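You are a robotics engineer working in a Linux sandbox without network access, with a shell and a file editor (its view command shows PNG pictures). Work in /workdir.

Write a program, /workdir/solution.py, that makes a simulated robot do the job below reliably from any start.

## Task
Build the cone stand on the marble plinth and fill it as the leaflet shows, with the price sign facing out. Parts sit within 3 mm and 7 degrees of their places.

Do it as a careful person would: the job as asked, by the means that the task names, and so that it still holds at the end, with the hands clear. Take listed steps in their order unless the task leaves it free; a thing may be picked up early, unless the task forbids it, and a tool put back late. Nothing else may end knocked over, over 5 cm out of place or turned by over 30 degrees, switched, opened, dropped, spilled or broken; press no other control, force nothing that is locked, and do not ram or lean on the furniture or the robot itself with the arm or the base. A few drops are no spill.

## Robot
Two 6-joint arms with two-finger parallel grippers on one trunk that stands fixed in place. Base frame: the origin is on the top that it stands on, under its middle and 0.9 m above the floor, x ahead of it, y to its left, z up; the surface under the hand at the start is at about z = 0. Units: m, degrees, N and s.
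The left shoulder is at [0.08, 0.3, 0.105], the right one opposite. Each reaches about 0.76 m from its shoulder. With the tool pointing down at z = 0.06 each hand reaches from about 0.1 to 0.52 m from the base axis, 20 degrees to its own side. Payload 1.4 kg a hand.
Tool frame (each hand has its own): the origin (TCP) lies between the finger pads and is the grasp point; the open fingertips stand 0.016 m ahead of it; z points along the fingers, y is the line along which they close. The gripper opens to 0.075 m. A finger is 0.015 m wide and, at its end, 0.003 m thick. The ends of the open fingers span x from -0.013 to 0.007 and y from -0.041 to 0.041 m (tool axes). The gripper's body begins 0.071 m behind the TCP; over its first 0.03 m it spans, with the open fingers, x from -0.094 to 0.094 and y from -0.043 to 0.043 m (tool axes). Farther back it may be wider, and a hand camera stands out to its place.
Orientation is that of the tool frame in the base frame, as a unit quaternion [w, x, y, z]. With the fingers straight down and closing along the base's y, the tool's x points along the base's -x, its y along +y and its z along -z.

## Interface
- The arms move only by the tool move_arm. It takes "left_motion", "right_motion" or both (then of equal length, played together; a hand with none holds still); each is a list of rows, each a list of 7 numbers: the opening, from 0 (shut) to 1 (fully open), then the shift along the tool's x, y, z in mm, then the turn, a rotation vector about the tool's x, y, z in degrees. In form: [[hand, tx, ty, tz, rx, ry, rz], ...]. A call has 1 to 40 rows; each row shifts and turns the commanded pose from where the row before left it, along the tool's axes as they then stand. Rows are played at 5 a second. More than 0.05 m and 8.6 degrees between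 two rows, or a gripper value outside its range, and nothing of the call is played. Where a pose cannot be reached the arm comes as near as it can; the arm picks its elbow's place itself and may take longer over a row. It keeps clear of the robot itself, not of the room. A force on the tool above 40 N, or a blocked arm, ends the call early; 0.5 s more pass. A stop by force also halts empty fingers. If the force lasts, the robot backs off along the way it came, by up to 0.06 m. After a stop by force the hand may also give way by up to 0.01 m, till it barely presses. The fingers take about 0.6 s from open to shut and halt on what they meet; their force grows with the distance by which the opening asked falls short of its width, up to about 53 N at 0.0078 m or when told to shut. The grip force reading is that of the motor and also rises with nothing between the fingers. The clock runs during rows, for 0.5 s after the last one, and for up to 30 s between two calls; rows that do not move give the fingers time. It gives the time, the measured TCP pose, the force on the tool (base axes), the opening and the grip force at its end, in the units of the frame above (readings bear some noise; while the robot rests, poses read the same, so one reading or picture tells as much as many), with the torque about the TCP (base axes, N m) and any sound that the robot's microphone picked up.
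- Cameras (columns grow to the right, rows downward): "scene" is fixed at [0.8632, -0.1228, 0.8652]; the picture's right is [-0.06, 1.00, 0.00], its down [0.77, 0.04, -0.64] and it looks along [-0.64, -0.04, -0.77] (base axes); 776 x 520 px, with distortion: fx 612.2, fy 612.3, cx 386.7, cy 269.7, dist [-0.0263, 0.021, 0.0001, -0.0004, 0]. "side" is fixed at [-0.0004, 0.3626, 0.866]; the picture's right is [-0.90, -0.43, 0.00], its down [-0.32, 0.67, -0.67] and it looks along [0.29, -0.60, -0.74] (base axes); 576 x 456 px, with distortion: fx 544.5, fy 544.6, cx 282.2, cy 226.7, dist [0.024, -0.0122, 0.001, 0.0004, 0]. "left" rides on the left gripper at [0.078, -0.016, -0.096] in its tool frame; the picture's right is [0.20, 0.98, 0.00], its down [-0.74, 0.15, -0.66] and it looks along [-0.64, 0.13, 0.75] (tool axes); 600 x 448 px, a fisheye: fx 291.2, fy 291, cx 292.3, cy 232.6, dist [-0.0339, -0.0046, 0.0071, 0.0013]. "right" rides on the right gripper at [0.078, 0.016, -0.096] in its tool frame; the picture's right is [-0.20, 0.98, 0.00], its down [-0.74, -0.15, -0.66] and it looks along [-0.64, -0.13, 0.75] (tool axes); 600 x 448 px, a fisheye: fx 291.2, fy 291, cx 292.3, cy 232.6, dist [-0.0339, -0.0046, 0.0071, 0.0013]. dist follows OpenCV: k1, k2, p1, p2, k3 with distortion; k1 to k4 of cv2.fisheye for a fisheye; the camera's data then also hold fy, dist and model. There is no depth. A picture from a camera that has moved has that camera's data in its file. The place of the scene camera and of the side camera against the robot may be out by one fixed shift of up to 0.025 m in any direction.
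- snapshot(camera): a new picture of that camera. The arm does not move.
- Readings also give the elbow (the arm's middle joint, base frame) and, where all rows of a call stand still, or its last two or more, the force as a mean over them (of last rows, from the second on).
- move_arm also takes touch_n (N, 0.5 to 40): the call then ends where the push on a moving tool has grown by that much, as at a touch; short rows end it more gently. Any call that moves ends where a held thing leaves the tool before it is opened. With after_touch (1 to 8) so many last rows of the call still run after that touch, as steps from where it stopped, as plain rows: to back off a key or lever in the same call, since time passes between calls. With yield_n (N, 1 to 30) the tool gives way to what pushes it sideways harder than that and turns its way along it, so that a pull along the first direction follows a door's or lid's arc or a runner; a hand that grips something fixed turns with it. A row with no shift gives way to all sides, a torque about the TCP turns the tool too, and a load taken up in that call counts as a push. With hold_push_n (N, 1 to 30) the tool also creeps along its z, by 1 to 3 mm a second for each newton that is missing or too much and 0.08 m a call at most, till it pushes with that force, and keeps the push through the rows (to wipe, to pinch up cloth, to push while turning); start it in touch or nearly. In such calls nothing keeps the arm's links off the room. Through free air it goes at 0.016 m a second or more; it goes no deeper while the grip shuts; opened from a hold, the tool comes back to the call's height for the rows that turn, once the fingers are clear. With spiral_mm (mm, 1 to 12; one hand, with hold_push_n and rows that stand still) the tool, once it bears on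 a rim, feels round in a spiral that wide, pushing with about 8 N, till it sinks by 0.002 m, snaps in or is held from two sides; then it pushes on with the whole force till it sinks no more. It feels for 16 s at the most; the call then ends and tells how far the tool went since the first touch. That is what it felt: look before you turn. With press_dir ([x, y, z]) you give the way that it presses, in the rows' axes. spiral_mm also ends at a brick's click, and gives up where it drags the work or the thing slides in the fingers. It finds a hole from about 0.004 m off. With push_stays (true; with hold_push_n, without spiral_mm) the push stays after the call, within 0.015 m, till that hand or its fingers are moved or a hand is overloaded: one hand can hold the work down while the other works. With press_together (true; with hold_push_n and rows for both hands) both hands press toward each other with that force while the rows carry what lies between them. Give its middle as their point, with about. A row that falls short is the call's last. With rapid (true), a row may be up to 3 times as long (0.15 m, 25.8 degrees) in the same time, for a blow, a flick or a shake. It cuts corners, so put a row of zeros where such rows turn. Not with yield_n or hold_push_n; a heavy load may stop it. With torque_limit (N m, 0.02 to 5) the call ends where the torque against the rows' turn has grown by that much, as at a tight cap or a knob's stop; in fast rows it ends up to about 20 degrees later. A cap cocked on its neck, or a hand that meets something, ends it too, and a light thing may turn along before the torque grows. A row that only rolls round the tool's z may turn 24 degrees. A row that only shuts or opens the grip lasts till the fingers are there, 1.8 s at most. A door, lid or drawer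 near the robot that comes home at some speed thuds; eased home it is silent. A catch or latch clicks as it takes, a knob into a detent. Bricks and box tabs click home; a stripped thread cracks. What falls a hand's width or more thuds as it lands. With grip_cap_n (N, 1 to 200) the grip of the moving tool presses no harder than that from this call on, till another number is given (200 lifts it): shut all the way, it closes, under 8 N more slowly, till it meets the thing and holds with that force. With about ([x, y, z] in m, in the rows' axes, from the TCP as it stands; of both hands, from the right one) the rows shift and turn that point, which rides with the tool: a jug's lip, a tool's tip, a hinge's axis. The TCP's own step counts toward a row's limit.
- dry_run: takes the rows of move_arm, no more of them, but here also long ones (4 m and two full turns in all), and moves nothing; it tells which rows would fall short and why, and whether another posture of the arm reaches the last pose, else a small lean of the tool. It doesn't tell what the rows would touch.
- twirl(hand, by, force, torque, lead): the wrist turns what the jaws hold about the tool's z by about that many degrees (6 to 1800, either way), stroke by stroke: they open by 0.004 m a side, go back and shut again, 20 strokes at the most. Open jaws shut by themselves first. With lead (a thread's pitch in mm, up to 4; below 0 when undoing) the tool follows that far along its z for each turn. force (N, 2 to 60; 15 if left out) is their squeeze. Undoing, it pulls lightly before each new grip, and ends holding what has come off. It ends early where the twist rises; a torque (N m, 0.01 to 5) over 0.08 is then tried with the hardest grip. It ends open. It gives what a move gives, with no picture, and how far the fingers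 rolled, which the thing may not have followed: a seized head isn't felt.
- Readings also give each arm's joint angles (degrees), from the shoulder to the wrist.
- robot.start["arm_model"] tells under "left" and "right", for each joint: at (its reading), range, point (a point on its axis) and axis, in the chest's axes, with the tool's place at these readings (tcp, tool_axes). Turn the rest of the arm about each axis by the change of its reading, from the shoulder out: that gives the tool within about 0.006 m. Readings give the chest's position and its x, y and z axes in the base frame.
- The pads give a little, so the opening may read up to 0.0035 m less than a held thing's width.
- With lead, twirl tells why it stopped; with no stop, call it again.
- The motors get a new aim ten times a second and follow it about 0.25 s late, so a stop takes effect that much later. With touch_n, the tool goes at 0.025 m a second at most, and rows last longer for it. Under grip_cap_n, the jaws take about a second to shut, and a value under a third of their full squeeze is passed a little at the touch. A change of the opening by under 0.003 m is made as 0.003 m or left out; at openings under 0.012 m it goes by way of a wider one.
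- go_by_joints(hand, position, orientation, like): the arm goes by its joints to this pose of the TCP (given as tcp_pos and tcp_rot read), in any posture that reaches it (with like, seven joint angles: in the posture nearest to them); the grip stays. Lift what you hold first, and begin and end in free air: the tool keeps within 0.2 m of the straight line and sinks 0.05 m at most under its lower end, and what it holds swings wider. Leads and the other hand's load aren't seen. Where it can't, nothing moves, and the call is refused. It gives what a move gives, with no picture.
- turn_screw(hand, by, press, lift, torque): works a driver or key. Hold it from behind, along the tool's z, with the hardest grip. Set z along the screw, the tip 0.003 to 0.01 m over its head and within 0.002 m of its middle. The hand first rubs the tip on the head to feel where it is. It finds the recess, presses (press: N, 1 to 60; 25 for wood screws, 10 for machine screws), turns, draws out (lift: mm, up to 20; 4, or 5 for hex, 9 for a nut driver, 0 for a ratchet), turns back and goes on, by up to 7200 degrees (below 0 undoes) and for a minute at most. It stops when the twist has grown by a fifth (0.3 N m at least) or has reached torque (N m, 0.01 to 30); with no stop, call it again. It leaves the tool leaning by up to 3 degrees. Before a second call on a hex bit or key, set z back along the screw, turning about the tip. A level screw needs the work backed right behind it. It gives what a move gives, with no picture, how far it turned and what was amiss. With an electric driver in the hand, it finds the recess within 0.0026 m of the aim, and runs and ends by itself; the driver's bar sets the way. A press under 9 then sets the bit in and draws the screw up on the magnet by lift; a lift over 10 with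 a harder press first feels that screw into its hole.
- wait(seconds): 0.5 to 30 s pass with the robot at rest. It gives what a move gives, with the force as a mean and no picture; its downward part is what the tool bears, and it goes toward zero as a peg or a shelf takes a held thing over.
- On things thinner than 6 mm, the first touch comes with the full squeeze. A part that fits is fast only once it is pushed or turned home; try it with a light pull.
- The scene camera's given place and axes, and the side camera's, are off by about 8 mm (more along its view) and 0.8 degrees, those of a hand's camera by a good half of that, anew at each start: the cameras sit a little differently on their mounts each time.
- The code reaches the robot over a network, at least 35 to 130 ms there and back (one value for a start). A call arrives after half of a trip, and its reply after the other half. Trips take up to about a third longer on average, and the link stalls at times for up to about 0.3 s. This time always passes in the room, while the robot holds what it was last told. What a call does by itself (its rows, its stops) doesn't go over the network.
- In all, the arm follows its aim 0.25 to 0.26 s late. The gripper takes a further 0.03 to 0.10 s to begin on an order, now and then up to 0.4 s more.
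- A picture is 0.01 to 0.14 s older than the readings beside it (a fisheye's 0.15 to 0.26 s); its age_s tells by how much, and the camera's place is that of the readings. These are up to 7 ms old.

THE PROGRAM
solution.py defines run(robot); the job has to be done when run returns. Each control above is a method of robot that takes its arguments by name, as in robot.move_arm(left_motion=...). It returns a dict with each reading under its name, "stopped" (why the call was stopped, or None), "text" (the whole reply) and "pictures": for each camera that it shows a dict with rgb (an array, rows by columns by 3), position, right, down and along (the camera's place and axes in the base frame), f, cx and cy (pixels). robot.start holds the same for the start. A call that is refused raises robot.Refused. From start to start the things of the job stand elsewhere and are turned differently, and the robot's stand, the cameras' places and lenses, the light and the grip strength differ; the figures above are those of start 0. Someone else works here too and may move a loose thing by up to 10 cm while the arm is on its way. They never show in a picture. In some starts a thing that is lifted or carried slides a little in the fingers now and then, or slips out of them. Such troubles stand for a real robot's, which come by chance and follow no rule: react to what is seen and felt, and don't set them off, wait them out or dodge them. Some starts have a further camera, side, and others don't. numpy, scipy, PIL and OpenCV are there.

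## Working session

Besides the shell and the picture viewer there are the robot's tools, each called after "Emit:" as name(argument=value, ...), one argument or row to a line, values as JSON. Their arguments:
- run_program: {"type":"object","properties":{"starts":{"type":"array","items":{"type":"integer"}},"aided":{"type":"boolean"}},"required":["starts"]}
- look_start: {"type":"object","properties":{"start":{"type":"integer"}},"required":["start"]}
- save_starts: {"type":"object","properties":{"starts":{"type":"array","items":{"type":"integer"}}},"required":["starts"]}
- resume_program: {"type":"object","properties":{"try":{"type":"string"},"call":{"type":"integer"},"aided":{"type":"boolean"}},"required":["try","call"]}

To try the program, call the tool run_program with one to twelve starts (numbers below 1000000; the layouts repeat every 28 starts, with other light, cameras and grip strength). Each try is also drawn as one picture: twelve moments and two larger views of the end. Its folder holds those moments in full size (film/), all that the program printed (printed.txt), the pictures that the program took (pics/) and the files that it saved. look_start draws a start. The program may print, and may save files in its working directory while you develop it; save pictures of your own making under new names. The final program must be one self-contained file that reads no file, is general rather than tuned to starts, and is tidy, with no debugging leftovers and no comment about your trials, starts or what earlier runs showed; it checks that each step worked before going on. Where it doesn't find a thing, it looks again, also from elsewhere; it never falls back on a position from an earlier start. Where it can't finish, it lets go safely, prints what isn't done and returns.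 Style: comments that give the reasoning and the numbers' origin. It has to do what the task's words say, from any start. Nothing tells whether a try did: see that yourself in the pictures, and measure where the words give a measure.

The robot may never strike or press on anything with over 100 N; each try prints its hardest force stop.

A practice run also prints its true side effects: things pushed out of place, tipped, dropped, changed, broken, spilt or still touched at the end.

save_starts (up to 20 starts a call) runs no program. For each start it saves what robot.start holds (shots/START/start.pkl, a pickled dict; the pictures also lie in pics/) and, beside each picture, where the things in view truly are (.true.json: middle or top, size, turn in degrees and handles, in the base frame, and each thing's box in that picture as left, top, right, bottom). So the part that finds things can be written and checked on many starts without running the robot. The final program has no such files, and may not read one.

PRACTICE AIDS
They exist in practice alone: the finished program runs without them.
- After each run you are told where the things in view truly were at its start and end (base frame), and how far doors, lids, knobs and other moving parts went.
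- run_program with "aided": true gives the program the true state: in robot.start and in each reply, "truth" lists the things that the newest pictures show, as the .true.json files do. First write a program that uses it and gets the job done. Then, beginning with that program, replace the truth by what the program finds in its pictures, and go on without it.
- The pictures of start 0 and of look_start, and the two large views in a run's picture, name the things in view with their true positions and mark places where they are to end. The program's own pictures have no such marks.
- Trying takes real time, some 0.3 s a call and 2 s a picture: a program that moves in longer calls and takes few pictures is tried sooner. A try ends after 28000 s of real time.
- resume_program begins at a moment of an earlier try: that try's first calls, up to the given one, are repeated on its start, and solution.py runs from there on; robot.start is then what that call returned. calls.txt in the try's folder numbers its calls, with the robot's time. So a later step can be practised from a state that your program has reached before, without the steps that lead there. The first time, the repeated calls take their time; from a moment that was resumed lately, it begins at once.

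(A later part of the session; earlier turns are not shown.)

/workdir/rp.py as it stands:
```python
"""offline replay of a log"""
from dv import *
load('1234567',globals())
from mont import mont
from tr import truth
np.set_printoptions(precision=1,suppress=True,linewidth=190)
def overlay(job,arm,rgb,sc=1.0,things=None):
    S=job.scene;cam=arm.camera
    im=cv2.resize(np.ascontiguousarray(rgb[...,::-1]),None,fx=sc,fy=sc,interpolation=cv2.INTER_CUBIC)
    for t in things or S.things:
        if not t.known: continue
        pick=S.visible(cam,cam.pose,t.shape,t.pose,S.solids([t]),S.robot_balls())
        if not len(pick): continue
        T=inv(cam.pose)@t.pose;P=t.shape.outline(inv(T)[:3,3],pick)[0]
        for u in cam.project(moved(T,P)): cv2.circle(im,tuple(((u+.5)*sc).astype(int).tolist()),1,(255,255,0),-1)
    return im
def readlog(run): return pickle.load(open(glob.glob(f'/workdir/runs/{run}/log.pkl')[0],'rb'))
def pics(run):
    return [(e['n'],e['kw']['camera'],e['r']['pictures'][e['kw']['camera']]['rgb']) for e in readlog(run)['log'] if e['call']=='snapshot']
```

```bash
cd /workdir && cat src/p3*.py dev/hook.py dev/m3.py ed.py t16.py
```

```text
# ---------------------------------------------------------------- what is believed

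class Belief:
    """A Kalman filter over the arms' errors and the things' poses.

    Each member keeps its own mean, takes corrections by nudge() and tells by sensitivity() how
    the filter's variables move it (as a motion in the base axes). The covariance is kept here."""

    def __init__(self):
        self.members, self.cov = [], np.zeros((0, 0))

    def add(self, member, deviations):
        member.slot = slice(len(self.cov), len(self.cov) + len(deviations))
        self.members.append(member)
        self.cov = np.pad(self.cov, (0, len(deviations)))
        self.cov[member.slot, member.slot] = np.diag(np.square(deviations))

    def fade(self, member, kept, deviations):
        """Keeps only a share of what is known of each variable; the rest is new doubt."""
        self.cov[member.slot] *= np.reshape(kept, (-1, 1))
        self.cov[:, member.slot] *= kept
        self.cov[member.slot, member.slot] += np.diag((1 - np.square(kept)) * np.square(deviations))

    def relation(self, viewer, thing):
        """The thing's pose in the viewer's frame, and how the variables move it (in its axes)."""
        count, T = len(self.cov), thing.pose
        return inv(viewer.pose) @ T, adjoint(inv(T)) @ (thing.sensitivity(count) - viewer.sensitivity(count))

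    def doubt(self, viewer, thing):
        """The same pose with its covariance."""
        T, H = self.relation(viewer, thing)
        return T, H @ self.cov @ H.T + np.diag(spread(0.02, 0.01) ** 2)

    def surprise(self, viewer, thing, fit):
        """How far a fitted pose is from the believed one, in squared standard deviations."""
        T, cov = self.doubt(viewer, thing)
        away = step_between(fit.seen, T)
        return away @ np.linalg.solve(np.eye(6) + fit.information @ cov, fit.information @ away)

    def correct(self, viewer, thing, fit):
        """Takes in a fitted pose. The step is repeated, as first errors are far from linear."""
        total, seen, information = np.zeros(len(self.cov)), fit.seen, fit.information
        for _ in range(3):
            T, H = self.relation(viewer, thing)
            gain = self.cov @ H.T @ inv(np.eye(6) + information @ H @ self.cov @ H.T) @ information
            step = gain @ (H @ total - step_between(seen, T)) - total
            total += step
            for member in self.members:
                member.nudge(step[member.slot])
        self.cov -= gain @ H @ self.cov
        self.cov = (self.cov + self.cov.T) / 2


class Body:
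    """A member of the filter with a pose in the frame of what carries it: an arm, a thing or the table."""

    def __init__(self, belief):
        self.belief, self.carrier, self.local = belief, None, None
        belief.add(self, np.zeros(6))

    @property
    def known(self):
        return self.local is not None and (not isinstance(self.carrier, Body) or self.carrier.known)

    @property
    def pose(self):
        return self.carrier.pose @ self.local if self.carrier else self.local

    def scatter(self, deviations):
        """The covariance of the pose, for deviations along and about the carrier's axes."""
        A = np.kron(np.eye(2), self.local[:3, :3].T) * deviations
        return A @ A.T

    def hand_over(self, carrier, deviations):
        """Leaves the body where it is, but has something else carry it."""
        self.put(carrier, inv(carrier.pose) @ self.pose if carrier else self.pose, deviations)

    def loosen(self, deviations):
        self.belief.cov[self.slot, self.slot] += self.scatter(deviations)

    def put(self, carrier, local, deviations):
        self.carrier, self.local = carrier, local
        self.belief.fade(self, np.zeros(6), np.zeros(6))
        self.loosen(deviations)

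    def nudge(self, step):
        if self.local is not None:
            self.local = self.local @ motion(step)

    def sensitivity(self, count):
        J = self.carrier.sensitivity(count) if self.carrier else np.zeros((6, count))
        J[:, self.slot] += adjoint(self.pose)
        return J


class Thing(Body):
    """flat: it always stands level on the table.
    misses: in how many pictures it has failed to show since it was last seen.
    confirmed: a second picture has shown it where it was found.
    seats: the places that are made for it, and where it is looked for first.
    last_spot: where it got lost."""

    def __init__(self, belief, name, shape, flat):
        super().__init__(belief)
        self.name, self.shape, self.flat = name, shape, flat
        self.misses, self.confirmed, self.seats, self.last_spot = 0, False, [], None

    @property
    def held(self):
        return isinstance(self.carrier, Arm)

    @property
    def leeway(self):
        """What a nudge or a slide may change. Between the pads, a plate can only move within
        their plane; a round thing can also roll a little."""
        if self.flat:
            return spread((4, 4, 0), (0, 0, 2))
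        across = (0.15 if self.shape.solids[0].thickness else 0.4) if self.held else 1
        return spread(3, 500 / self.shape.size) * [1, across, 1, across, 1, across]

    def lose(self):
        self.last_spot, self.carrier, self.local = self.pose[:2, 3], None, None
        self.misses, self.confirmed = 0, False


class Arm:
    """An arm as it truly stands: its joint readings plus the errors that the filter learns."""
    BASE, OFFSET, SAG, PLAY, MOUNT = (slice(i, i + 6) for i in range(0, 30, 6))
    # The task gives 2 to 6 degrees for the hand, and about 5 mm and 0.5 degrees for its camera.
    # PLAY is backlash and all else that changes from one posture to the next.
    DEVIATIONS = np.r_[spread(4, 1.2), np.array([1, 1.5, 1.5, 2, 2, 4]) * DEG,
                       np.array([0, 0.15, 0.2, 1, 1, 0]) * DEG,
                       np.array([0.12, 0.1, 0.1, 0.15, 0.15, 0.2]) * DEG, spread((4, 4, 9), 0.4)]

    def __init__(self, belief, side, start):
        self.belief, self.side = belief, side
        self.errors = np.zeros(30)
        belief.add(self, self.DEVIATIONS)
        self.q, self.held = None, None
        self.setbacks = []  # tool poses at which a step has failed
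        self.take(start)
        self.command, self.grip = self.read, self.gap / GAP_OPEN
        self.camera = HandCamera(self, start['pictures'][side])

    def take(self, reply):
        """Takes over the readings of a reply."""
        w, x, y, z = reply[self.side + '_tcp_rot']
        self.read = pose(Rotation.from_quat([x, y, z, w]).as_matrix(),
                         np.multiply(reply[self.side + '_tcp_pos'], 1000))
        self.gap = 1000 * reply[self.side + '_finger_gap']
        q = joint_angles(SHOULDERS[self.side], self.read)
        if np.isnan(q).any():  # rounding can put a stretched arm just out of its own reach
            q = np.delete(reply[self.side + '_joint angles'], 2) * DEG - np.array([0, 0, 90, 90, 90, 0]) * DEG
            q *= [-1, 1, 1, 1, 1, 1] if self.side == 'left' else [1, 1, 1, 1, -1, -1]
        if self.q is not None:
            change = np.maximum(abs(q - self.q) - 0.05 * DEG, 0)  # less is the readings' rounding
            kept = np.ones(30)
            kept[self.PLAY] = np.exp(-change / (1.5 * DEG) - norm(change) / (20 * DEG))
            self.errors *= kept
            self.belief.fade(self, kept, self.DEVIATIONS)
        self.q = q
        self.nudge(0)

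    def strain(self, times):
        """Forgets the play, and allows so many times more of it: a touch bends the arm unseen."""
        kept = np.ones(30)
        kept[self.PLAY] = 0
        self.belief.fade(self, kept, times * self.DEVIATIONS)
        self.nudge(self.errors * (kept - 1))

    def nudge(self, step):
        self.errors += step
        self.base = SHOULDERS[self.side] @ motion(self.errors[self.BASE])
        self.frames = link_frames(self.base, self.q + self.joint_errors(self.q))
        self.pose = self.frames[6]

    def joint_errors(self, q):
        torques = weight_torques(link_frames(EYE, q))
        return self.errors[self.OFFSET] + self.errors[self.SAG] * torques + self.errors[self.PLAY]

    def sensitivity(self, count, frames=None):
        frames = self.frames if frames is None else frames
        axes = np.einsum('jab,jb->ja', frames[:6, :3, :3], JOINT_AXES)
        joints = np.c_[np.cross(frames[:6, :3, 3], axes), axes].T
        J = np.zeros((6, count))
        J[:, self.slot] = np.c_[adjoint(self.base), joints, joints * weight_torques(frames), joints,
                                np.zeros((6, 6))]
        return J

    def posture(self, tool):
        """The true joint angles that put the tool at these poses."""
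        return joint_angles(self.base, tool)

    def room(self, posture):
        """How far these postures are from the joints' ends, which hold for the readings."""
        return joint_room(posture - self.errors[self.OFFSET])

    def reading_for(self, posture):
        """What the tool's pose will read in this true posture."""
        return link_frames(SHOULDERS[self.side], posture - self.joint_errors(posture))[6]

    def balls(self):
        return np.vstack([moved_balls(self.pose, hand_balls(self.side, self.gap)), arm_balls(self.frames)])


class Camera:
    """A lens in the model of cv2.fisheye: the radius in the picture is a polynomial of the angle."""

    def __init__(self, name, shot):
        self.name = name
        self.given = pose(np.array([shot['right'], shot['down'], shot['along']]).T, np.multiply(shot['position'], 1000))
        self.focal = np.array([shot['f'], shot['fy']], np.float32)
        self.centre = np.array([shot['cx'], shot['cy']], np.float32)
        self.size = np.array(shot['rgb'].shape[1::-1])
        self.bend, self.rim = np.array(shot['dist'], np.float32), 307  # a fisheye is black from 314 px out
        if shot['model'] != 'fisheye':  # over its narrow field, an ordinary lens fits the same model
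            angles = np.linspace(0.01, 0.8, 50)
            flat, (k1, k2) = np.tan(angles), shot['dist'][:2]
            stretch = flat * (1 + k1 * flat ** 2 + k2 * flat ** 4) / angles - 1
            self.bend = np.linalg.lstsq(angles[:, None] ** [2, 4, 6, 8], stretch)[0].astype(np.float32)
            self.rim = np.inf

    def project(self, points):
        points = np.asarray(points, np.float32)
        off_axis = np.hypot(points[..., 0], points[..., 1]) + 1e-9
        angle = np.arctan2(off_axis, points[..., 2])
        square, k = np.minimum(angle * angle, 2), self.bend
        scale = angle * (1 + square * (k[0] + square * (k[1] + square * (k[2] + square * k[3])))) / off_axis
        return points[..., :2] * scale[..., None] * self.focal + self.centre

    def rays(self, pixels):
        flat = (pixels - self.centre) / self.focal
        angles = np.linspace(0, 1.4, 200)
        radii = (self.project(np.c_[np.sin(angles), 0 * angles, np.cos(angles)])[:, 0]
                 - self.centre[0]) / self.focal[0]
        angle = np.interp(norm(flat, axis=-1), radii, angles)
        return np.c_[unit(flat) * np.sin(angle)[:, None], np.cos(angle)]

    def resolves(self, shape, poses):
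        """Whether a shape at these poses in the camera's frame spans enough pixels to be told."""
        return self.focal[0] * shape.size > 40 * norm(poses[..., :3, 3], axis=-1)

    def covers(self, pixels):
        """Which pixels lie well inside the picture."""
        u, v = pixels[..., 0], pixels[..., 1]
        return ((u > 3) & (v > 3) & (u < self.size[0] - 4) & (v < self.size[1] - 4)
                & ((u - self.centre[0]) ** 2 + (v - self.centre[1]) ** 2 < self.rim ** 2))


class FixedCamera(Camera, Body):
    """The camera that overlooks the table; the task gives its place to about 2 cm and 0.8 degrees."""

    def __init__(self, belief, name, shot):
        Camera.__init__(self, name, shot)
        Body.__init__(self, belief)
        self.put(None, self.given, spread(15, 0.7))


class HandCamera(Camera):

    def __init__(self, arm, shot):
        super().__init__(arm.side, shot)
        self.arm, self.given_mount = arm, inv(arm.read) @ self.given

    @property
    def mount(self):
        return self.given_mount @ motion(self.arm.errors[Arm.MOUNT])

    @property
    def pose(self):
        return self.arm.pose @ self.mount

    def sensitivity(self, count, frames=None):
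        frames = self.arm.frames if frames is None else frames
        J = self.arm.sensitivity(count, frames)
        J[:, self.arm.slot][:, Arm.MOUNT] = adjoint(frames[6] @ self.mount)
        return J


# ======== development only
import pickle, time, traceback
np.set_printoptions(precision=1, suppress=True, linewidth=200)
LOG = []
class Spy:
    def __init__(s, robot): s.r = robot; s.start = robot.start; s.Refused = robot.Refused; s.n = 0; s.truth = robot.start.get('truth'); s.job = None; s.last = robot.start
    def __getattr__(s, name):
        def call(**kw):
            e = dict(n=s.n + 1, call=name, kw=kw)
            if s.job:
                e['cmd'] = {a.side: a.command for a in s.job.arms}; e['err'] = {a.side: a.errors.copy() for a in s.job.arms}
                e['things'] = {t.name: (getattr(t.carrier, 'name', None) or getattr(t.carrier, 'side', None), t.local, t.pose) for t in s.job.scene.things if t.known}
                e['gap'] = {a.side: a.gap for a in s.job.arms}; e['q'] = {a.side: a.q for a in s.job.arms}; e['over'] = s.job.scene.overview.local; e['flags'] = {t.name: (t.misses, t.confirmed) for t in s.job.scene.things}; e['grip'] = {a.side: a.grip for a in s.job.arms}; e['done'] = [t.name for t in s.job.done]; e['slots'] = [s.job.end_slots.index(s.job.goals[u]) for u in s.job.uprights]
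                if name == 'snapshot': e['cov'] = s.job.scene.belief.cov.astype(np.float64)
            r = getattr(s.r, name)(**kw); s.n += 1
            if r.get('truth'): s.truth = r['truth']
            if 'clock' in r: s.last = r
            e['r'] = {k: v for k, v in r.items() if k != 'arm_model'}
            LOG.append(e)
            if name != 'dry_run' and name != 'snapshot':
                ex = [l for l in r['text'].split('\n') if not l.startswith(('left_', 'right_', 'chest', 'clock', 'right joints', 'left joints'))]
                if ex: print('   #%d TEXT' % s.n, ex)
            return r
        return call
def say(*a): print('#%d %.0fs' % (SPY.n, SPY.last['clock']), *a, flush=True)
_fit, _track, _detect, _look = Scene.fit, Scene.track, Scene.detect, Mover.look
def print(*a, **k): __import__('builtins').print(*(['#%d !!' % SPY.n] if a and isinstance(a[0], Trouble) else []), *a, **k)
FITS = []; NOTES = []
def fit_(s, p, t, *a):
    f = _fit(s, p, t, *a); f.thing = t; f.sur = s.belief.surprise(p.camera, t, f) if f.expected >= 12 and t.known else -1; FITS.append(f); return f
def short(t): return ''.join(w[:2] for w in t.name.split())
def track_(s, p, t, insist):
    FITS.clear(); m = t.misses; r = _track(s, p, t, insist)
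    if FITS and (insist or FITS[0].expected >= 20 and (len(FITS) > 1 or t.name == 'plinth')): NOTES.append(short(t) + ('+' if r else '-' if t.misses > m else '?') + '>'.join('%d/%d(%.0f)' % (f.matched, f.expected, f.sur) for f in FITS))
    return r
def detect_(s, p, t, *a):
    FITS.clear(); r = _detect(s, p, t, *a)
    if r: NOTES.append('DET[%s %s %s]' % (short(t), t.pose[:3, 3], max(('%d/%d' % (f.matched, f.expected) for f in FITS if f.thing is t), key=lambda x: eval('2*' + x.replace('/', '-')))))
    return r
def vec(A, B): return step_between(A, B) / spread(1, 1)
def look_(s, cam, *a):
    NOTES.clear(); r = _look(s, cam, *a)
    for arm in s.arms:
        if arm.held:
            t = arm.held; T, cov = s.scene.belief.doubt(s.plinth, t)
            if getattr(t, 'first', None) is None or t.first[0] != s.picks: t.first = (s.picks, t.local); NOTES.append('local %s' % t.local[:3, 3])
            NOTES.append('| slid %s sd %s' % (vec(inv(t.first[1]), inv(t.local)), np.sqrt(np.diag(cov)) / spread(1, 1)))
            if t in s.goals and s.offset(t, s.goals[t])[0] < 110:
                NOTES.append('at %s' % min((vec(s.goals[t].pose, t.pose @ y) for y in t.shape.symmetries), key=lambda v: norm(v[3:])))
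    say('look', cam.name[0], *NOTES); return r
Scene.fit, Scene.track, Scene.detect, Mover.look = fit_, track_, detect_, look_
Job.picks = 0
def wrap(name, before, after=None):
    f = getattr(Job, name)
    def g(s, *a, **k):
        t0 = time.process_time()
        if before: before(s, *a, **k)
        r = f(s, *a, **k)
        if after: after(s, r, time.process_time() - t0, *a, **k)
        return r
    setattr(Job, name, g)
def on_pick(s, t, st):
    s.picks += 1; G = t.shape.grasps; g = st.grasp
    say('PICK', t.name, st.arm.side, 'at', t.pose[:3, 3], 'grasp', G.tools[g][:3, 3], 'y', G.tools[g][:3, 1], 'z', G.tools[g][:3, 2], 'w', G.widths[g], 'tool z', st.tool[:3, 2], 'lift', s.lift(t))
wrap('pick', on_pick, lambda s, r, dt, t, st: say('  held gap %.1f grip %.0f' % (st.arm.gap, SPY.last[st.arm.side + '_grip_force'])))
wrap('place', lambda s, t, seat: say('PLACE', t.name, 'goal' if seat is s.goals.get(t) else 'stopover', seat.pose[:3, 3], 'release', s.held_prospect(t, seat)[2]))
wrap('plan', None, lambda s, r, dt, t, goal, *a: a and say('plan', t.name, '%.1f' % r[0], r[1].side, 'direct' if r[4] is goal else 'via', '%.0fs' % dt))
wrap('check', None, lambda s, r, dt, t: s.offset(t, s.goals[t])[0] < 40 and say('sits', t.name, r, min((vec(s.goals[t].pose, t.pose @ y) for y in t.shape.symmetries), key=lambda v: norm(v[3:]))))
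wrap('watch', lambda s, *a: say('WATCH'))
wrap('review', lambda s: say('REVIEW'))
wrap('calibrate', lambda s: say('CALIBRATE'), lambda s, r, dt: show(s))
def show(job):
    for a in job.arms: print(a.side, *[str(np.round(x, 2).tolist()) for x in (a.errors / np.r_[spread(1, 1), [DEG] * 18, spread(1, 1)]).reshape(5, 6)])
    print('  ', *['%s %s' % (short(t), t.pose[:3, 3]) for t in job.scene.things if t.known])
def run(robot):
    global SPY
    SPY = Spy(robot); t0 = time.time()
    try:
        job = Job(SPY); SPY.job = job
        try: main(job)
        except Trouble as t: print(t)
        job.finish()
    except Exception: traceback.print_exc(file=__import__('sys').stdout)
    finally:
        if SPY.job: show(SPY.job)
        print('real %.0f s, cpu %.0f s' % (time.time() - t0, time.process_time()))
        pickle.dump(dict(start=robot.start, log=LOG), open('log.pkl', 'wb'))
def main(job):
    job.build()
def edit(name,*pairs):
    import glob
    p=glob.glob('/workdir/src/%s*.py'%name)[0] if len(name)==2 else name;s=open(p).read()
    for a,b in zip(pairs[::2],pairs[1::2]):
        assert s.count(a)==1,(s.count(a),a)
        s=s.replace(a,b)
    open(p,'w').write(s)
from rp import *
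class R: pass
def setup(s,built=True,move=None):
    r=R();r.start=pickle.load(open(f'shots/{s}/start.pkl','rb'));r.Refused=Exception;job=Job(r);T=truth(s)
    if 'leaflet' not in T:
        for k in (s+28,s-28):
            if os.path.exists(f'shots/{k}') and 'leaflet' in truth(k): T['leaflet']=truth(k)['leaflet']
    b=T['wooden parts board'];T.setdefault('leaflet',dict(centre=[b['centre'][0]+.235,b['centre'][1]+.23],yaw=b['yaw']))
    for t,n in ((job.plinth,'marble plinth'),(job.parts_board,'wooden parts board'),(job.cone_board,'wooden cone board'),(job.leaflet,'leaflet')):
        t.put(None,level(T[n]['centre'][0]*1000,T[n]['centre'][1]*1000,0,T[n]['yaw']),spread(1,1))
    if move is not None: job.plinth.local=shift(*move,0)@job.plinth.local
    if built:
        for p in [*job.uprights,job.shelf,*job.cones]: p.put(job.plinth,job.goals[p].local,spread(1,1));job.done.add(p)
    job.scene.keep_out=[block((200,2000,230),(740,0,115))]
    for a in job.arms:
        a.q=np.array([65 if a.side=='left' else -65,-25,10,-45,0,0])*DEG;a.nudge(0)
    return job,T
def desc(G,g): return '%s%+4.0f%s d%s'%('E' if G.widths[g]>20 else 'F',np.degrees(np.arctan2(G.tools[g][1 if G.widths[g]>20 else 0,2],-G.tools[g][2,2])),'+' if G.tools[g][:2,1].sum()>0 else '-',G.costs[g])
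if __name__=='__main__':
  for s in range(28):
    job,T=setup(s);G=job.sign.shape.grasps;txt=''
    for arm in job.arms:
        m,_,rel=job.prospects(arm,job.sign,job.goals[job.sign],G.tools,G.widths)
        for fam in (G.widths>20,G.widths<20):
            g=np.where(fam,m,-np.inf).argmax();txt+=' | %s %5.1f n%2d %-12s r%d'%(arm.side[0],m[g] if fam[g] else -99,((m>1)&fam).sum(),desc(G,g),rel[g])
    print('%2d'%s,job.goals[job.sign].pose[:2,3].round(),'%4.0f'%T['marble plinth']['yaw'],txt)
```

```bash
cd /workdir && cat src/p1*.py src/p2*.py
```

```text
"""Build the cone stand on the marble plinth and fill it as the leaflet shows.

The leaflet's steps: two uprights into the plinth's end slots, the shelf onto their tabs, the
red, yellow and green cone into the shelf (left to right, seen from the sign's side), and last
the price sign into its slot with the text facing out.

The arms read their own pose wrong by several degrees, while the slots leave half a millimetre
of play. So the program fits the outlines of the known shapes to the hand cameras' pictures and
feeds them to one Kalman filter, which learns the errors of both arms together with the places
of all things. Grasps, views and paths are planned on that estimate, and every pick and every
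placing is checked in new pictures.

Lengths are in mm and angles in radians; the robot's interface is converted where it is called.
"""
import collections
import itertools

import cv2
import numpy as np
from numpy.linalg import inv, norm
from scipy.spatial.transform import Rotation

DEG = np.pi / 180
X, Y, Z = np.eye(3)
EYE = np.eye(4)
RANDOM = np.random.default_rng(1)


class Trouble(Exception):
    """A step did not work; the message says what is amiss."""


# ---------------------------------------------------------------- poses
# Poses are 4 x 4 matrices. All helpers also take stacks of them.

def rotation(vector):
    vector = np.array(vector, float)
    return Rotation.from_rotvec(vector.reshape(-1, 3)).as_matrix().reshape(*vector.shape[:-1], 3, 3)


def pose(R, p):
    R, p = np.asarray(R, float), np.asarray(p, float)
    T = np.zeros(np.broadcast_shapes(R.shape[:-2], p.shape[:-1]) + (4, 4))
    T[..., :3, :3], T[..., :3, 3], T[..., 3, 3] = R, p, 1
    return T


def shift(x, y, z):
    return pose(np.eye(3), np.stack(np.broadcast_arrays(x, y, z), -1))


def turn(axis, angle):
    return pose(rotation(np.multiply.outer(angle, axis)), np.zeros(3))


def motion(step):
    """The pose that a six-vector (shift, rotation vector) stands for."""
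    step = np.asarray(step, float)
    return pose(rotation(step[..., 3:]), step[..., :3])


def step_between(A, B):
    """The six-vector that takes pose A to pose B, in A's own axes."""
    D = inv(A) @ B
    return np.r_[D[:3, 3], Rotation.from_matrix(D[:3, :3]).as_rotvec()]


def adjoint(T):
    """Converts a small step in T's own axes into the same motion in the outer axes."""
    R = T[:3, :3]
    return np.block([[R, np.cross(T[:3, 3], R.T).T], [np.zeros((3, 3)), R]])


def moved(T, points):
    return points @ np.swapaxes(T[..., :3, :3], -1, -2) + T[..., None, :3, 3]


def unit(v):
    return v / np.maximum(norm(v, axis=-1, keepdims=True), 1e-9)


def dot(a, b):
    return np.einsum('...i,...i', a, b)


def spread(shift_mm, turn_deg):
    """Standard deviations of a pose, each given for all three axes or axis by axis."""
    return np.r_[np.broadcast_to(shift_mm, 3), np.broadcast_to(turn_deg, 3) * DEG]


def straight(A, B, step_mm=12, step_deg=4):
    """Poses on the straight way from A to B, both included."""
    step = step_between(A, B)
    count = int(max(norm(step[:3]) / step_mm, norm(step[3:]) / (step_deg * DEG))) + 1
    return A @ motion(np.linspace(0, 1, count + 1)[:, None] * step)


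# ---------------------------------------------------------------- the arm's build
# Link lengths and joint ranges are those of robot.start["arm_model"], with each joint's zero
# moved so that all joints at zero make the offsets below line up with the base axes.

JOINT_AXES = np.array([Z, Y, Y, Y, X, Z])
LINKS = np.array([[0, 0, 0], [20, 0, 0], [0, 0, 264], [245, 0, 60], [0, 0, -74], [0, 0, 0]], float)
FLANGE = pose(np.diag([-1, 1, -1]), [-44, 0, -166.3])
JOINT_LOW = np.array([-148, -88, -88, -178, -88, -118]) * DEG
JOINT_HIGH = np.array([148, 118, 85, -2, 88, 118]) * DEG
SHOULDERS = {'left': shift(60, 300, 105), 'right': shift(60, -300, 105)}


def link_frames(base, q):
    """The frames of the six joints and of the tool, (..., 7, 4, 4)."""
    T, frames = base, []
    for joint, (axis, link) in enumerate(zip(JOINT_AXES, LINKS)):
        T = T @ pose(rotation(q[..., joint, None] * axis), link)
        frames.append(T)
    return np.stack(frames + [T @ FLANGE], -3)


def joint_angles(base, tool):
    """Joint angles for tool poses, in closed form; NaN where the arm is too short.

    The last two axes meet in a point of the arm's upright plane, which gives the first joint.
    The tool's z then gives the wrist's pitch and yaw, and a triangle shoulder and elbow."""
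    T = inv(base) @ tool @ inv(FLANGE)
    x, y, z = np.moveaxis(T[..., :3, 3], -1, 0)
    heading = np.arctan2(y, x)
    R = rotation(-heading[..., None] * Z) @ T[..., :3, :3]
    yaw = -np.arcsin(np.clip(R[..., 1, 2], -1, 1))
    pitch = np.arctan2(R[..., 0, 2], R[..., 2, 2])
    roll = np.arctan2(R[..., 1, 0], R[..., 1, 1])
    out = np.hypot(x, y) - LINKS[1, 0] - LINKS[4, 2] * np.sin(pitch)
    up = z - LINKS[4, 2] * np.cos(pitch)
    upper, fore = norm(LINKS[2]), norm(LINKS[3])
    cosine = (out ** 2 + up ** 2 - upper ** 2 - fore ** 2) / (2 * upper * fore)
    bend = np.where(abs(cosine) <= 1, np.arccos(np.clip(cosine, -1, 1)), np.nan)
    shoulder = np.arctan2(out, up) - np.arctan2(fore * np.sin(bend), upper + fore * np.cos(bend))
    elbow = bend - np.arctan2(LINKS[3, 0], LINKS[3, 2])
    return np.stack([heading, shoulder, elbow, pitch - shoulder - elbow, yaw, roll], -1)


def joint_room(q):
    """How far the tightest joint is from its end; a nearly straight elbow counts as an end."""
    straight_elbow = 12 * DEG - np.arctan2(LINKS[3, 0], LINKS[3, 2])
    room = np.minimum(np.minimum(q - JOINT_LOW, JOINT_HIGH - q).min(-1), q[..., 2] - straight_elbow)
    return np.nan_to_num(room, nan=-1)


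def weight_torques(frames):
    """Torque (N m) of the arm's own weight about each joint; the masses (kg) are rough guesses
    that only set the shape of the sag, whose size the filter learns."""
    p = frames[:, :3, 3] / 1000
    axes = np.einsum('jab,jb->ja', frames[:6, :3, :3], JOINT_AXES)
    masses = [(1, 1.2, (p[1] + p[2]) / 2), (2, 1.0, (p[2] + p[3]) / 2), (3, 0.4, p[4]),
              (5, 0.9, p[5] - 0.06 * axes[5])]
    torques = np.zeros(6)
    for last, mass, centre in masses:
        torques[:last + 1] += dot(np.cross(centre - p[:last + 1], -9.8 * mass * Z), axes[:last + 1])
    return torques


# The robot's bulk as balls (x, y, z, radius), for clearance and for what hides what. The sizes
# are those of the task's description, filled in from pictures of one hand taken by the other.
GAP_OPEN = 75.0
FINGER_SECTIONS = [(13.5, -2, 3), (8, -7, 3.5), (2, -12, 4), (-5, -18, 5), (-13, -26, 6.5),
                   (-22, -35, 9.5), (-33, -47, 14), (-45, -66, 19), (-58, -92, 23)]  # z, back, thick
FINGER = np.array([(x, thick / 2, z, thick / 2 + 0.3) for z, back, thick in FINGER_SECTIONS
                   for x in np.linspace(back + thick / 2, 8 - thick / 2,
                                        int((8 - back) / max(6, 1.2 * thick)) + 1)]
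                  + [(4, thick - 4, z, 4.5) for z, back, thick in FINGER_SECTIONS[-4:]])
PALM = np.array([(x, y, -78, 18) for x in (-74, -52, -30, -9) for y in (-25, 0, 25)]
                + [(-44, 0, z, 33) for z in (-105, -135, -165)]
                + [(x, 0, -118, 12) for x in (0, 20, 40, 60)] + [(90, 0, -113, 24)], float)
ARM_BALLS = ([(0, (0, 0, z), 42) for z in (-70, -30)]
             + [(1, (0, 0, z), 40) for z in np.linspace(0, 264, 7)]
             + [(2, (x, 0, 60), 36) for x in np.linspace(10, 245, 7)]
             + [(3, (0, 0, -40), 38), (3, (30, 0, -74), 38), (3, (65, 0, -74), 38)])  # frame, centre, radius


def hand_balls(side, gap):
    """The balls of a hand in its tool frame; the fingers come first."""
    finger = FINGER + [0, gap / 2, 0, 0]
    palm = PALM.copy()
    palm[:, 1] += (-16 if side == 'left' else 16) * np.clip((palm[:, 0] + 9) / 99, 0, 1)
    return np.vstack([finger, finger * [1, -1, 1, 1], palm])


def arm_balls(frames):
    index, centres, radii = (np.array(column) for column in zip(*ARM_BALLS))
    at = moved(frames[..., index, :, :], centres[:, None, :].astype(float))[..., 0, :]
    return np.concatenate([at, np.broadcast_to(radii[:, None], at.shape[:-1] + (1,))], -1)


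def moved_balls(T, balls):
    at = moved(T, balls[:, :3])
    return np.concatenate([at, np.broadcast_to(balls[:, 3:], at.shape[:-1] + (1,))], -1)


# ---------------------------------------------------------------- the things' shapes
# All measures were fitted to pictures of the parts from many sides.

WHITE, DARK, WOOD, PINK, RED, YELLOW, GREEN = range(7)
ON_EDGE = turn(X, 90 * DEG)  # stands an outline up: its second axis becomes z


class Solid:
    """An outline with holes and its distance field. It is extruded to its thickness, or,
    without one, turned about its second axis."""

    def __init__(self, rings, thickness=None, frame=EYE):
        self.rings = [np.array(ring, float) for ring in rings]
        self.thickness, self.frame = thickness, frame
        low, high = self.rings[0].min(0), self.rings[0].max(0)
        half = thickness / 2 if thickness else high[0]
        self.low, self.high = np.r_[low, -half], np.r_[high, half]
        self.pixel, self.corner = max(0.25, (high - low).max() / 600), low - 12
        mask = np.zeros(((high - low + 24) / self.pixel).astype(int)[::-1], np.uint8)
        cv2.fillPoly(mask, [np.rint((ring - self.corner) / self.pixel * 16).astype(np.int32)
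                            for ring in self.rings], 1, shift=4)
        self.field = self.pixel * (cv2.distanceTransform(1 - mask, cv2.DIST_L2, 5)
                                   - cv2.distanceTransform(mask, cv2.DIST_L2, 5))

    def box_distance(self, points):
        beyond = np.maximum(self.low - points, points - self.high)
        return norm(np.maximum(beyond, 0), axis=-1) + np.minimum(beyond.max(-1), 0)

    def distance(self, points):
        """Signed distance of points given in the solid's own frame."""
        u, v, w = np.moveaxis(points, -1, 0)
        if not self.thickness:
            u = np.hypot(u, w)
        rows, columns = self.field.shape
        flat = self.field[np.clip((v - self.corner[1]) / self.pixel + 0.5, 0, rows - 1).astype(int),
                          np.clip((u - self.corner[0]) / self.pixel + 0.5, 0, columns - 1).astype(int)]
        if self.thickness:
            deep = abs(w) - self.thickness / 2
            flat = np.where((flat > 0) & (deep > 0), np.hypot(flat, deep), np.maximum(flat, deep))
        return np.maximum(flat, self.box_distance(points))

    def blocks(self, eye, points):
        """Which of the sight lines from the eye to the points pass through the solid."""
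        ray = points - eye
        ends = (np.array([self.low, self.high])[:, None] - eye) / np.where(ray == 0, 1e-9, ray)
        enter = np.maximum(ends.min(0).max(-1), 0)
        leave = np.minimum(ends.max(0).min(-1), 1 - 1.5 / norm(ray, axis=-1))
        hit = enter < leave
        along = np.linspace(enter[hit], leave[hit], 14)[1:-1, :, None]
        hit[hit] = self.distance(eye + along * ray[hit]).min(0, initial=1) < -0.5
        return hit

    def balls(self):
        """Balls that fill the solid, for its clearance while it is carried."""
        if not self.thickness:
            heights = np.linspace(self.low[1] + 2, self.high[1] - 8, 14)
            centres = np.outer(heights, Y)
            radii = np.maximum(-self.distance(centres), 2) + 1
        else:
            half = self.thickness / 2
            axes = [np.linspace(low + half, high - half, int((high - low) / (3.5 * half)) + 2)
                    for low, high in zip(self.low[:2], self.high[:2])]
            centres = np.array(list(itertools.product(*axes, [0])))
            centres = centres[self.distance(centres) < 1]
            radii = np.full(len(centres), half)
        return np.c_[moved(self.frame, centres), radii]


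def disc(radius, x=0, y=0):
    angles = np.linspace(0, 2 * np.pi, 64, endpoint=False)
    return radius * np.c_[np.cos(angles), np.sin(angles)] + [x, y]


def oblong(width, height, x=0, y=0, corner=0):
    """A rectangle, counter-clockwise, with rounded corners if a radius is given."""
    signs = np.array([(1, 1), (-1, 1), (-1, -1), (1, -1)])
    centres = signs * [width / 2 - corner, height / 2 - corner] + [x, y]
    return np.repeat(centres, 16, 0) + disc(corner) if corner else centres


def mirrored(half):
    """The whole outline of a right half that is listed from bottom to top."""
    half = np.array(half, float)
    return np.vstack([half, half[::-1] * [-1, 1]])


def block(size, centre):
    return Solid([oblong(*size[:2])], size[2], shift(*centre))


# When an edge shows: as part of the silhouette; whenever its face does; the same, even at a
# glancing angle; or as the silhouette of its wall alone, while the face is turned away.
SILHOUETTE, WITH_FACE, EVEN_GLANCING, WITHOUT_FACE = range(4)


def ring_edges(ring, spacing, frame, level, face, colour, when, hole=False):
    """Samples along a ring that lies at a level of a frame, on a face that looks up or down.

    A row holds the point, the normal of that face, the normal of the wall beside it, when the
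    edge shows, and its inner colour."""
    sides = np.roll(ring, -1, 0) - ring
    lengths = norm(sides, axis=1)
    ends = np.cumsum(lengths)
    count = max(int(ends[-1] / spacing), 8)
    arcs = (np.arange(count) + 0.5) * ends[-1] / count
    side = np.searchsorted(ends, arcs)
    along = unit(sides)
    points = ring[side] + along[side] * (arcs - ends[side] + lengths[side])[:, None]
    sharp = ring[dot(along, np.roll(along, 1, 0)) < 0.85]
    keep = norm(points[:, None] - sharp, axis=2).min(1, initial=9) > 1.2  # corners blur
    walls = np.c_[along[side, 1], -along[side, 0], np.zeros(count)] * (-1 if hole else 1)
    return np.c_[moved(frame, np.c_[points, np.full(count, level)]),
                 np.tile(face * frame[:3, 2], (count, 1)), walls @ frame[:3, :3].T,
                 np.full(count, when), np.full(count, colour)][keep]


def solid_edges(solid, spacing, colour, rings=(0,), faces=(1, -1), when=SILHOUETTE):
    return np.vstack([ring_edges(solid.rings[ring], spacing, solid.frame, face * solid.thickness / 2,
                                 face, colour, when, hole=ring > 0)
                      for ring in rings for face in faces])


def corner_edges(solid, colour):
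    """Samples on the short edges that run across a plate at its outer corners."""
    ring, R = solid.rings[0], solid.frame[:3, :3]
    along = unit(np.roll(ring, -1, 0) - ring)
    walls = np.c_[along[:, 1], -along[:, 0], np.zeros(len(ring))]
    before = np.roll(walls, 1, 0)
    return np.array([np.r_[moved(solid.frame, np.array([[*ring[i], level]]))[0], R @ before[i],
                           R @ unit(walls[i] - before[i] * dot(walls[i], before[i])), SILHOUETTE, colour]
                     for i in np.flatnonzero(np.cross(before, walls)[:, 2] > 0.7)
                     for level in (-solid.thickness / 5, solid.thickness / 5)])


class Shape:
    """What is known of a kind of thing.

    rests: the poses in which it lies or stands on a surface at z = 0.
    symmetries: the turns that leave it looking the same.
    roughness: how far (mm) even a perfect fit of this model may be off."""

    def __init__(self, colour, solids, edges, rests=(EYE,), symmetries=(EYE,), roughness=0.15):
        self.colour, self.solids = colour, solids
        self.size = norm(solids[0].high - solids[0].low)
        self.roughness = np.diag(spread(roughness, 1.5 * roughness / self.size / DEG) ** 2)
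        self.edges = np.vstack(edges)
        self.when, self.colours = self.edges[:, 9:].T.astype(int)
        # An edge that runs away from the eye is short in the picture, so fewer of its samples count.
        self.dither = np.arange(len(self.edges)) * 0.618 % 1 * 0.7
        self.rests, self.symmetries = np.array(rests), np.array(symmetries)
        self.balls = solids[0].balls()

    def outline(self, eye, pick=slice(None)):
        """The edge samples as seen from an eye in the shape's frame: their points, the directions
        across them that lead away from their colour, and whether they face the eye."""
        points, face, wall = np.split(self.edges[pick, :9], 3, 1)
        ray = unit(points - eye[..., None, :])
        a, b = dot(ray, face), dot(ray, wall)
        across = unit(abs(a)[..., None] * wall - (np.sign(a) * b)[..., None] * face)
        showing = np.choose(self.when[pick], [(a < 0) != (b < 0), a < -0.2, a < -0.04, (a > -0.04) & (b < 0)])
        return np.broadcast_to(points, ray.shape), across, showing & (np.hypot(a, b) > self.dither[pick])


class ConeShape(Shape):
    """A paper cone with a white band and snacks on top; z runs from the tip to the rim."""
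    SLOPE, TIP, RIM, TOP = 0.2195, -66.5, 50.5, 66.5  # heights from the middle of the whole
    RIM_RADIUS = 28

    def __init__(self, colour):
        body = Solid([mirrored([(self.radius(self.TIP), self.TIP), (self.RIM_RADIUS, self.RIM),
                                (19, self.TOP)])], frame=ON_EDGE)
        heights = np.r_[np.arange(self.TIP + 4, 31, 3.5), 42, 45, 48]
        flanks = np.zeros((2 * len(heights), 11))
        flanks[:, 2], flanks[:, 1], flanks[:, 10] = np.repeat(heights, 2), np.tile([1, -1], len(heights)), colour
        self.flank_count = len(flanks)
        lean = np.arctan(self.SLOPE)
        lying = shift(0, 0, self.radius(0) * np.cos(lean)) @ turn(Y, 90 * DEG - lean)
        super().__init__(colour, [body], [flanks, self.hoop(34, 1, colour), self.hoop(39, -1, colour),
                                          self.hoop(self.RIM, 1, colour)],
                         [lying, shift(0, 0, -self.TIP)], turn(Z, np.arange(0, 360, 15) * DEG), 0.5)

    def radius(self, height):
        return self.RIM_RADIUS + self.SLOPE * (height - self.RIM)

    def hoop(self, height, way, colour):
        """Samples on a circle where the paper's colour ends, going up (way = 1) or down."""
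        out = np.c_[disc(1)[::2], np.zeros(32)]
        return np.c_[out * self.radius(height) + height * Z, unit(out - self.SLOPE * Z),
                     way * unit(out * self.SLOPE + Z), np.full(32, WITH_FACE), np.full(32, colour)]

    def outline(self, eye, pick=slice(None)):
        """The two flanks run where the sight lines graze the cone, so they move with the eye."""
        points, across, showing = (np.array(part) for part in super().outline(eye, pick))
        flank = np.arange(len(self.edges))[pick] < self.flank_count
        side, height = self.edges[pick][flank][:, 1:3].T
        x, y, z = np.moveaxis(eye[..., None, :], -1, 0)
        cosine = self.radius(z) / np.maximum(np.hypot(x, y), 1e-6)
        angle = np.arctan2(y, x) + side * np.arccos(np.clip(cosine, -1, 1))
        out = np.stack([np.cos(angle), np.sin(angle), 0 * angle], -1)
        points[..., flank, :] = out * self.radius(height)[:, None] + np.outer(height, Z)
        across[..., flank, :] = unit(out - self.SLOPE * Z)
        showing[..., flank] = abs(cosine) < 0.9
        return points, across, showing


HALF_TURN = turn(Z, np.pi)
PLINTH_TOP = 22
SLOT_X, ROW_Y, CONE_PITCH, SIGN_Y = 115, 14, 68, -40  # the plinth's holes; the sign's side is -y
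UPRIGHT_FOOT, UPRIGHT_SHOULDER = -30.25, 25.75  # heights of the upright's ledges above its middle
SIGN_FOOT = -12.25


def plinth_shape():
    body = Solid([oblong(270, 116, corner=4), oblong(24.8, 6.8, 0, SIGN_Y)]
                 + [oblong(6.8, 40.8, x, ROW_Y) for x in (-SLOT_X, SLOT_X)]
                 + [disc(7, x, ROW_Y) for x in (-CONE_PITCH, 0, CONE_PITCH)],
                 PLINTH_TOP, shift(0, 0, PLINTH_TOP / 2))
    return Shape(WHITE, [body], [solid_edges(body, 9, WHITE, faces=[1], when=WITH_FACE),
                                 solid_edges(body, 4, WHITE, range(1, 7), [1], WITH_FACE)])


def upright_shape():
    along = np.linspace(-1, 1, 21)
    waist = np.c_[19.3 + 8.7 * along ** 2, np.linspace(UPRIGHT_FOOT, UPRIGHT_SHOULDER, 21)]
    body = Solid([mirrored([(20, -43.75), (20, UPRIGHT_FOOT), *waist, (14, UPRIGHT_SHOULDER), (14, 43.75)])],
                 6, ON_EDGE)
    return Shape(PINK, [body], [solid_edges(body, 2.5, PINK), corner_edges(body, PINK)],
                 [shift(0, 0, 3) @ ON_EDGE], [EYE, HALF_TURN])


def shelf_shape():
    body = Solid([oblong(260, 58, corner=10)] + [disc(21, x) for x in (-CONE_PITCH, 0, CONE_PITCH)]
                 + [oblong(6.8, 28.8, x) for x in (-SLOT_X, SLOT_X)], 8)
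    return Shape(WHITE, [body], [solid_edges(body, 6, WHITE, range(4)),
                                 solid_edges(body, 4, WHITE, (4, 5), when=WITH_FACE)],
                 [shift(0, 0, 4)], [EYE, HALF_TURN, turn(X, np.pi), turn(Y, np.pi)])


def sign_shape():
    """The text is on a black panel on the face that looks along -y. The panel's wooden frame is
    1.5 mm wide and looks black too in shade, so the middle of the frame serves as its edge."""
    body = Solid([mirrored([(12, -25.75), (12, SIGN_FOOT), (29, SIGN_FOOT), (29, 25.75)])], 6, ON_EDGE)
    wood = solid_edges(body, 2.2, WOOD)
    wood[(wood[:, 1] < 0) & (wood[:, 2] > SIGN_FOOT - 0.1), 9] = WITHOUT_FACE
    panel = ring_edges(oblong(56.5, 36.5, 0, 6.75), 2.2, ON_EDGE, 3, 1, DARK, EVEN_GLANCING)
    return Shape(WOOD, [body], [wood, corner_edges(body, WOOD), panel],
                 [shift(0, 0, 3) @ turn(X, way * 90 * DEG) for way in (1, -1)], roughness=0.25)


BOARD_TOP, HOLDER_TOP = 10, 24


def parts_board_shape():
    """A board with a slotted holder for the uprights and the sign, and two bearers for the shelf."""
    base = block((260, 280, BOARD_TOP), (0, 0, BOARD_TOP / 2))
    return Shape(WOOD, [base, block((50, 250, 14), (70, 0, 17))]
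                 + [block((70, 16, 14), (-50, y, 17)) for y in (-95, 95)],
                 [solid_edges(base, 9, WOOD)], roughness=0.5)


def cone_board_shape():
    base, rack = block((260, 280, BOARD_TOP), (0, 0, BOARD_TOP / 2)), block((56, 250, 50), (-30, 0, 35))
    holes = [ring_edges(disc(14.5, -30, y), 4, EYE, 60, 1, DARK, WITH_FACE) for y in (-85, 0, 85)]
    return Shape(WOOD, [base, rack], [solid_edges(base, 9, WOOD)] + holes, roughness=0.5)


def leaflet_shape():
    """A card that leans back on a stand and faces -y."""
    card = Solid([oblong(420, 300, 0, 150)], 3, shift(0, -95.5, 5) @ turn(X, 60.3 * DEG))
    stand = Solid([[(-92, 0), (97, 0), (40, 225)]], 270, turn(Z, 90 * DEG) @ ON_EDGE)
    return Shape(WHITE, [card, stand], [solid_edges(card, 9, WHITE, faces=[1], when=WITH_FACE)], roughness=3)


def cap_shape():
    body = Solid([disc(16)], 14, shift(0, 0, 7))
    return Shape(WHITE, [body], [solid_edges(body, 2.5, WHITE)], roughness=1)
```

```bash
cd /workdir && ls; ls runs* -d 2>/dev/null; ls -d */ | head -30; cat t12.py | head -40; cat fake.py | head -80; cat t15.py | head -40
```

```text
__pycache__
a1.py
a2.py
a3.py
a4.py
a5.py
ana.py
cal18.pkl
cm.py
dev
dv.py
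ed.py
fake.py
geo.py
kin0.py
mk.sh
mont.py
pics
rp.py
runs
sh.py
shots
solution.py
src
src_v1
src_v2
start0
t1.py
t10.py
t11.py
t12.py
t13.py
t14.py
t15.py
t16.py
t17.py
t18.py
t19.py
t2.py
t3.py
t4.py
t5.py
t6.py
t7.py
t8.py
t9.py
tr.py
v
zm.py
runs
__pycache__/
dev/
pics/
runs/
shots/
src/
src_v1/
src_v2/
start0/
v/
import sys
from rp import *
run,a,b=sys.argv[1],int(sys.argv[2]),int(sys.argv[3])
L=readlog(run)['log']
for e,f in zip(L[a-1:b],L[a:b+1]):
    r=e['r']
    if e['call']=='snapshot':
        print(e['n'],'snap',e['kw'],*['%s %s|'%(t['name'][:9],np.round(np.array(t['centre'])*1000).astype(int)) for t in r.get('truth',[]) if len(sys.argv)>4 and sys.argv[4] in t['name']]);continue
    for s in ('left','right'):
        if s+'_motion' in e['kw']:
            rows=np.array(e['kw'][s+'_motion']);p=np.array(r[s+'_tcp_pos'])*1000
            print(e['n'],'%.1f'%r['clock'],s,len(rows),'g%.0f'%(rows[-1,0]*75),'sum',rows[:,1:].sum(0),'p',p,'cmd-read',f['cmd'][s][:3,3]-p,'F',r[s+'_force'],'q',np.degrees(f['q'][s]).round(),'gap',r[s+'_finger_gap'],r['stopped'],{k:v for k,v in e['kw'].items() if 'motion' not in k})
"""kinematic fake robot with blank pictures, to shake out bugs"""
import pickle,numpy as np,sys
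import solution as S
class Fake:
    class Refused(Exception): pass
    def __init__(s,n):
        s.start=pickle.load(open(f'shots/{n}/start.pkl','rb'));s.r=dict(s.start);sc=S.Scene(s.start);s.T={a.side:a.read for a in sc.arms}
    def move_arm(s,**kw):
        for h in s.T:
            for row in kw.get(h+'_motion',[]):
                assert np.linalg.norm(row[1:4])<50 and np.linalg.norm(row[4:])<8.6,row
                s.T[h]=s.T[h]@S.motion(np.array(row[1:])*S.spread(1,1));s.r[h+'_finger_gap']=row[0]*.075;s.r['clock']+=.2
            x,y,z,w=S.Rotation.from_matrix(s.T[h][:3,:3]).as_quat();s.r[h+'_tcp_rot']=[w,x,y,z];s.r[h+'_tcp_pos']=s.T[h][:3,3]/1000
        s.r['text']='';return dict(s.r)
    def snapshot(s,camera): return dict(pictures=s.start['pictures'],text='',stopped=None)
if __name__=='__main__':
    import os;f=Fake(int(sys.argv[1]));os.chdir('/tmp');S.run(f)
"""rectify the sign's face: t15.py run:n ..."""
from sh import *
ims=[];cache={}
for a in sys.argv[1:]:
    run,n=a.split(':');n=int(n)
    if run not in cache: cache.clear();D=readlog(run);cache[run]=(D['log'],newjob(D))
    L,job=cache[run];restore(job,L,n,True);c=L[n-1]['kw']['camera'];cam=camera_of(job,c);rgb=L[n-1]['r']['pictures'][c]['rgb']
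    t=job.sign;T=inv(cam.pose)@t.pose
    f=job.scene.fit(Picture(cam,rgb),t,T,np.diag(spread(1,1)**2));T=f.pose
    xs,zs=np.meshgrid(np.arange(-35,35,.125),np.arange(32,-32,-.125))
    px=cam.project(moved(T,np.c_[xs.ravel(),np.full(xs.size,-3),zs.ravel()])).reshape(*xs.shape,2).astype(np.float32)
    im=cv2.remap((255*(rgb[...,::-1]/255.)**.6).astype(np.uint8),px,None,cv2.INTER_CUBIC)
    for x in (-29,-27,-12,12,27,29):
        for z in range(-30,31,4): cv2.line(im,(int((x+35)*8),int((32-z)*8)),(int((x+35)*8),int((32-z)*8)+5),(255,255,0))
    for z in (26,24,-11,-13,-26):
        for x in range(-34,35,4): cv2.line(im,(int((x+35)*8),int((32-z)*8)),(int((x+35)*8)+5,int((32-z)*8)),(255,255,0))
    cv2.putText(im,a+' %d/%d'%(f.matched,f.expected),(5,20),0,.6,(0,255,255),2);ims.append(im)
mont(ims,'v/m.png',3)
```

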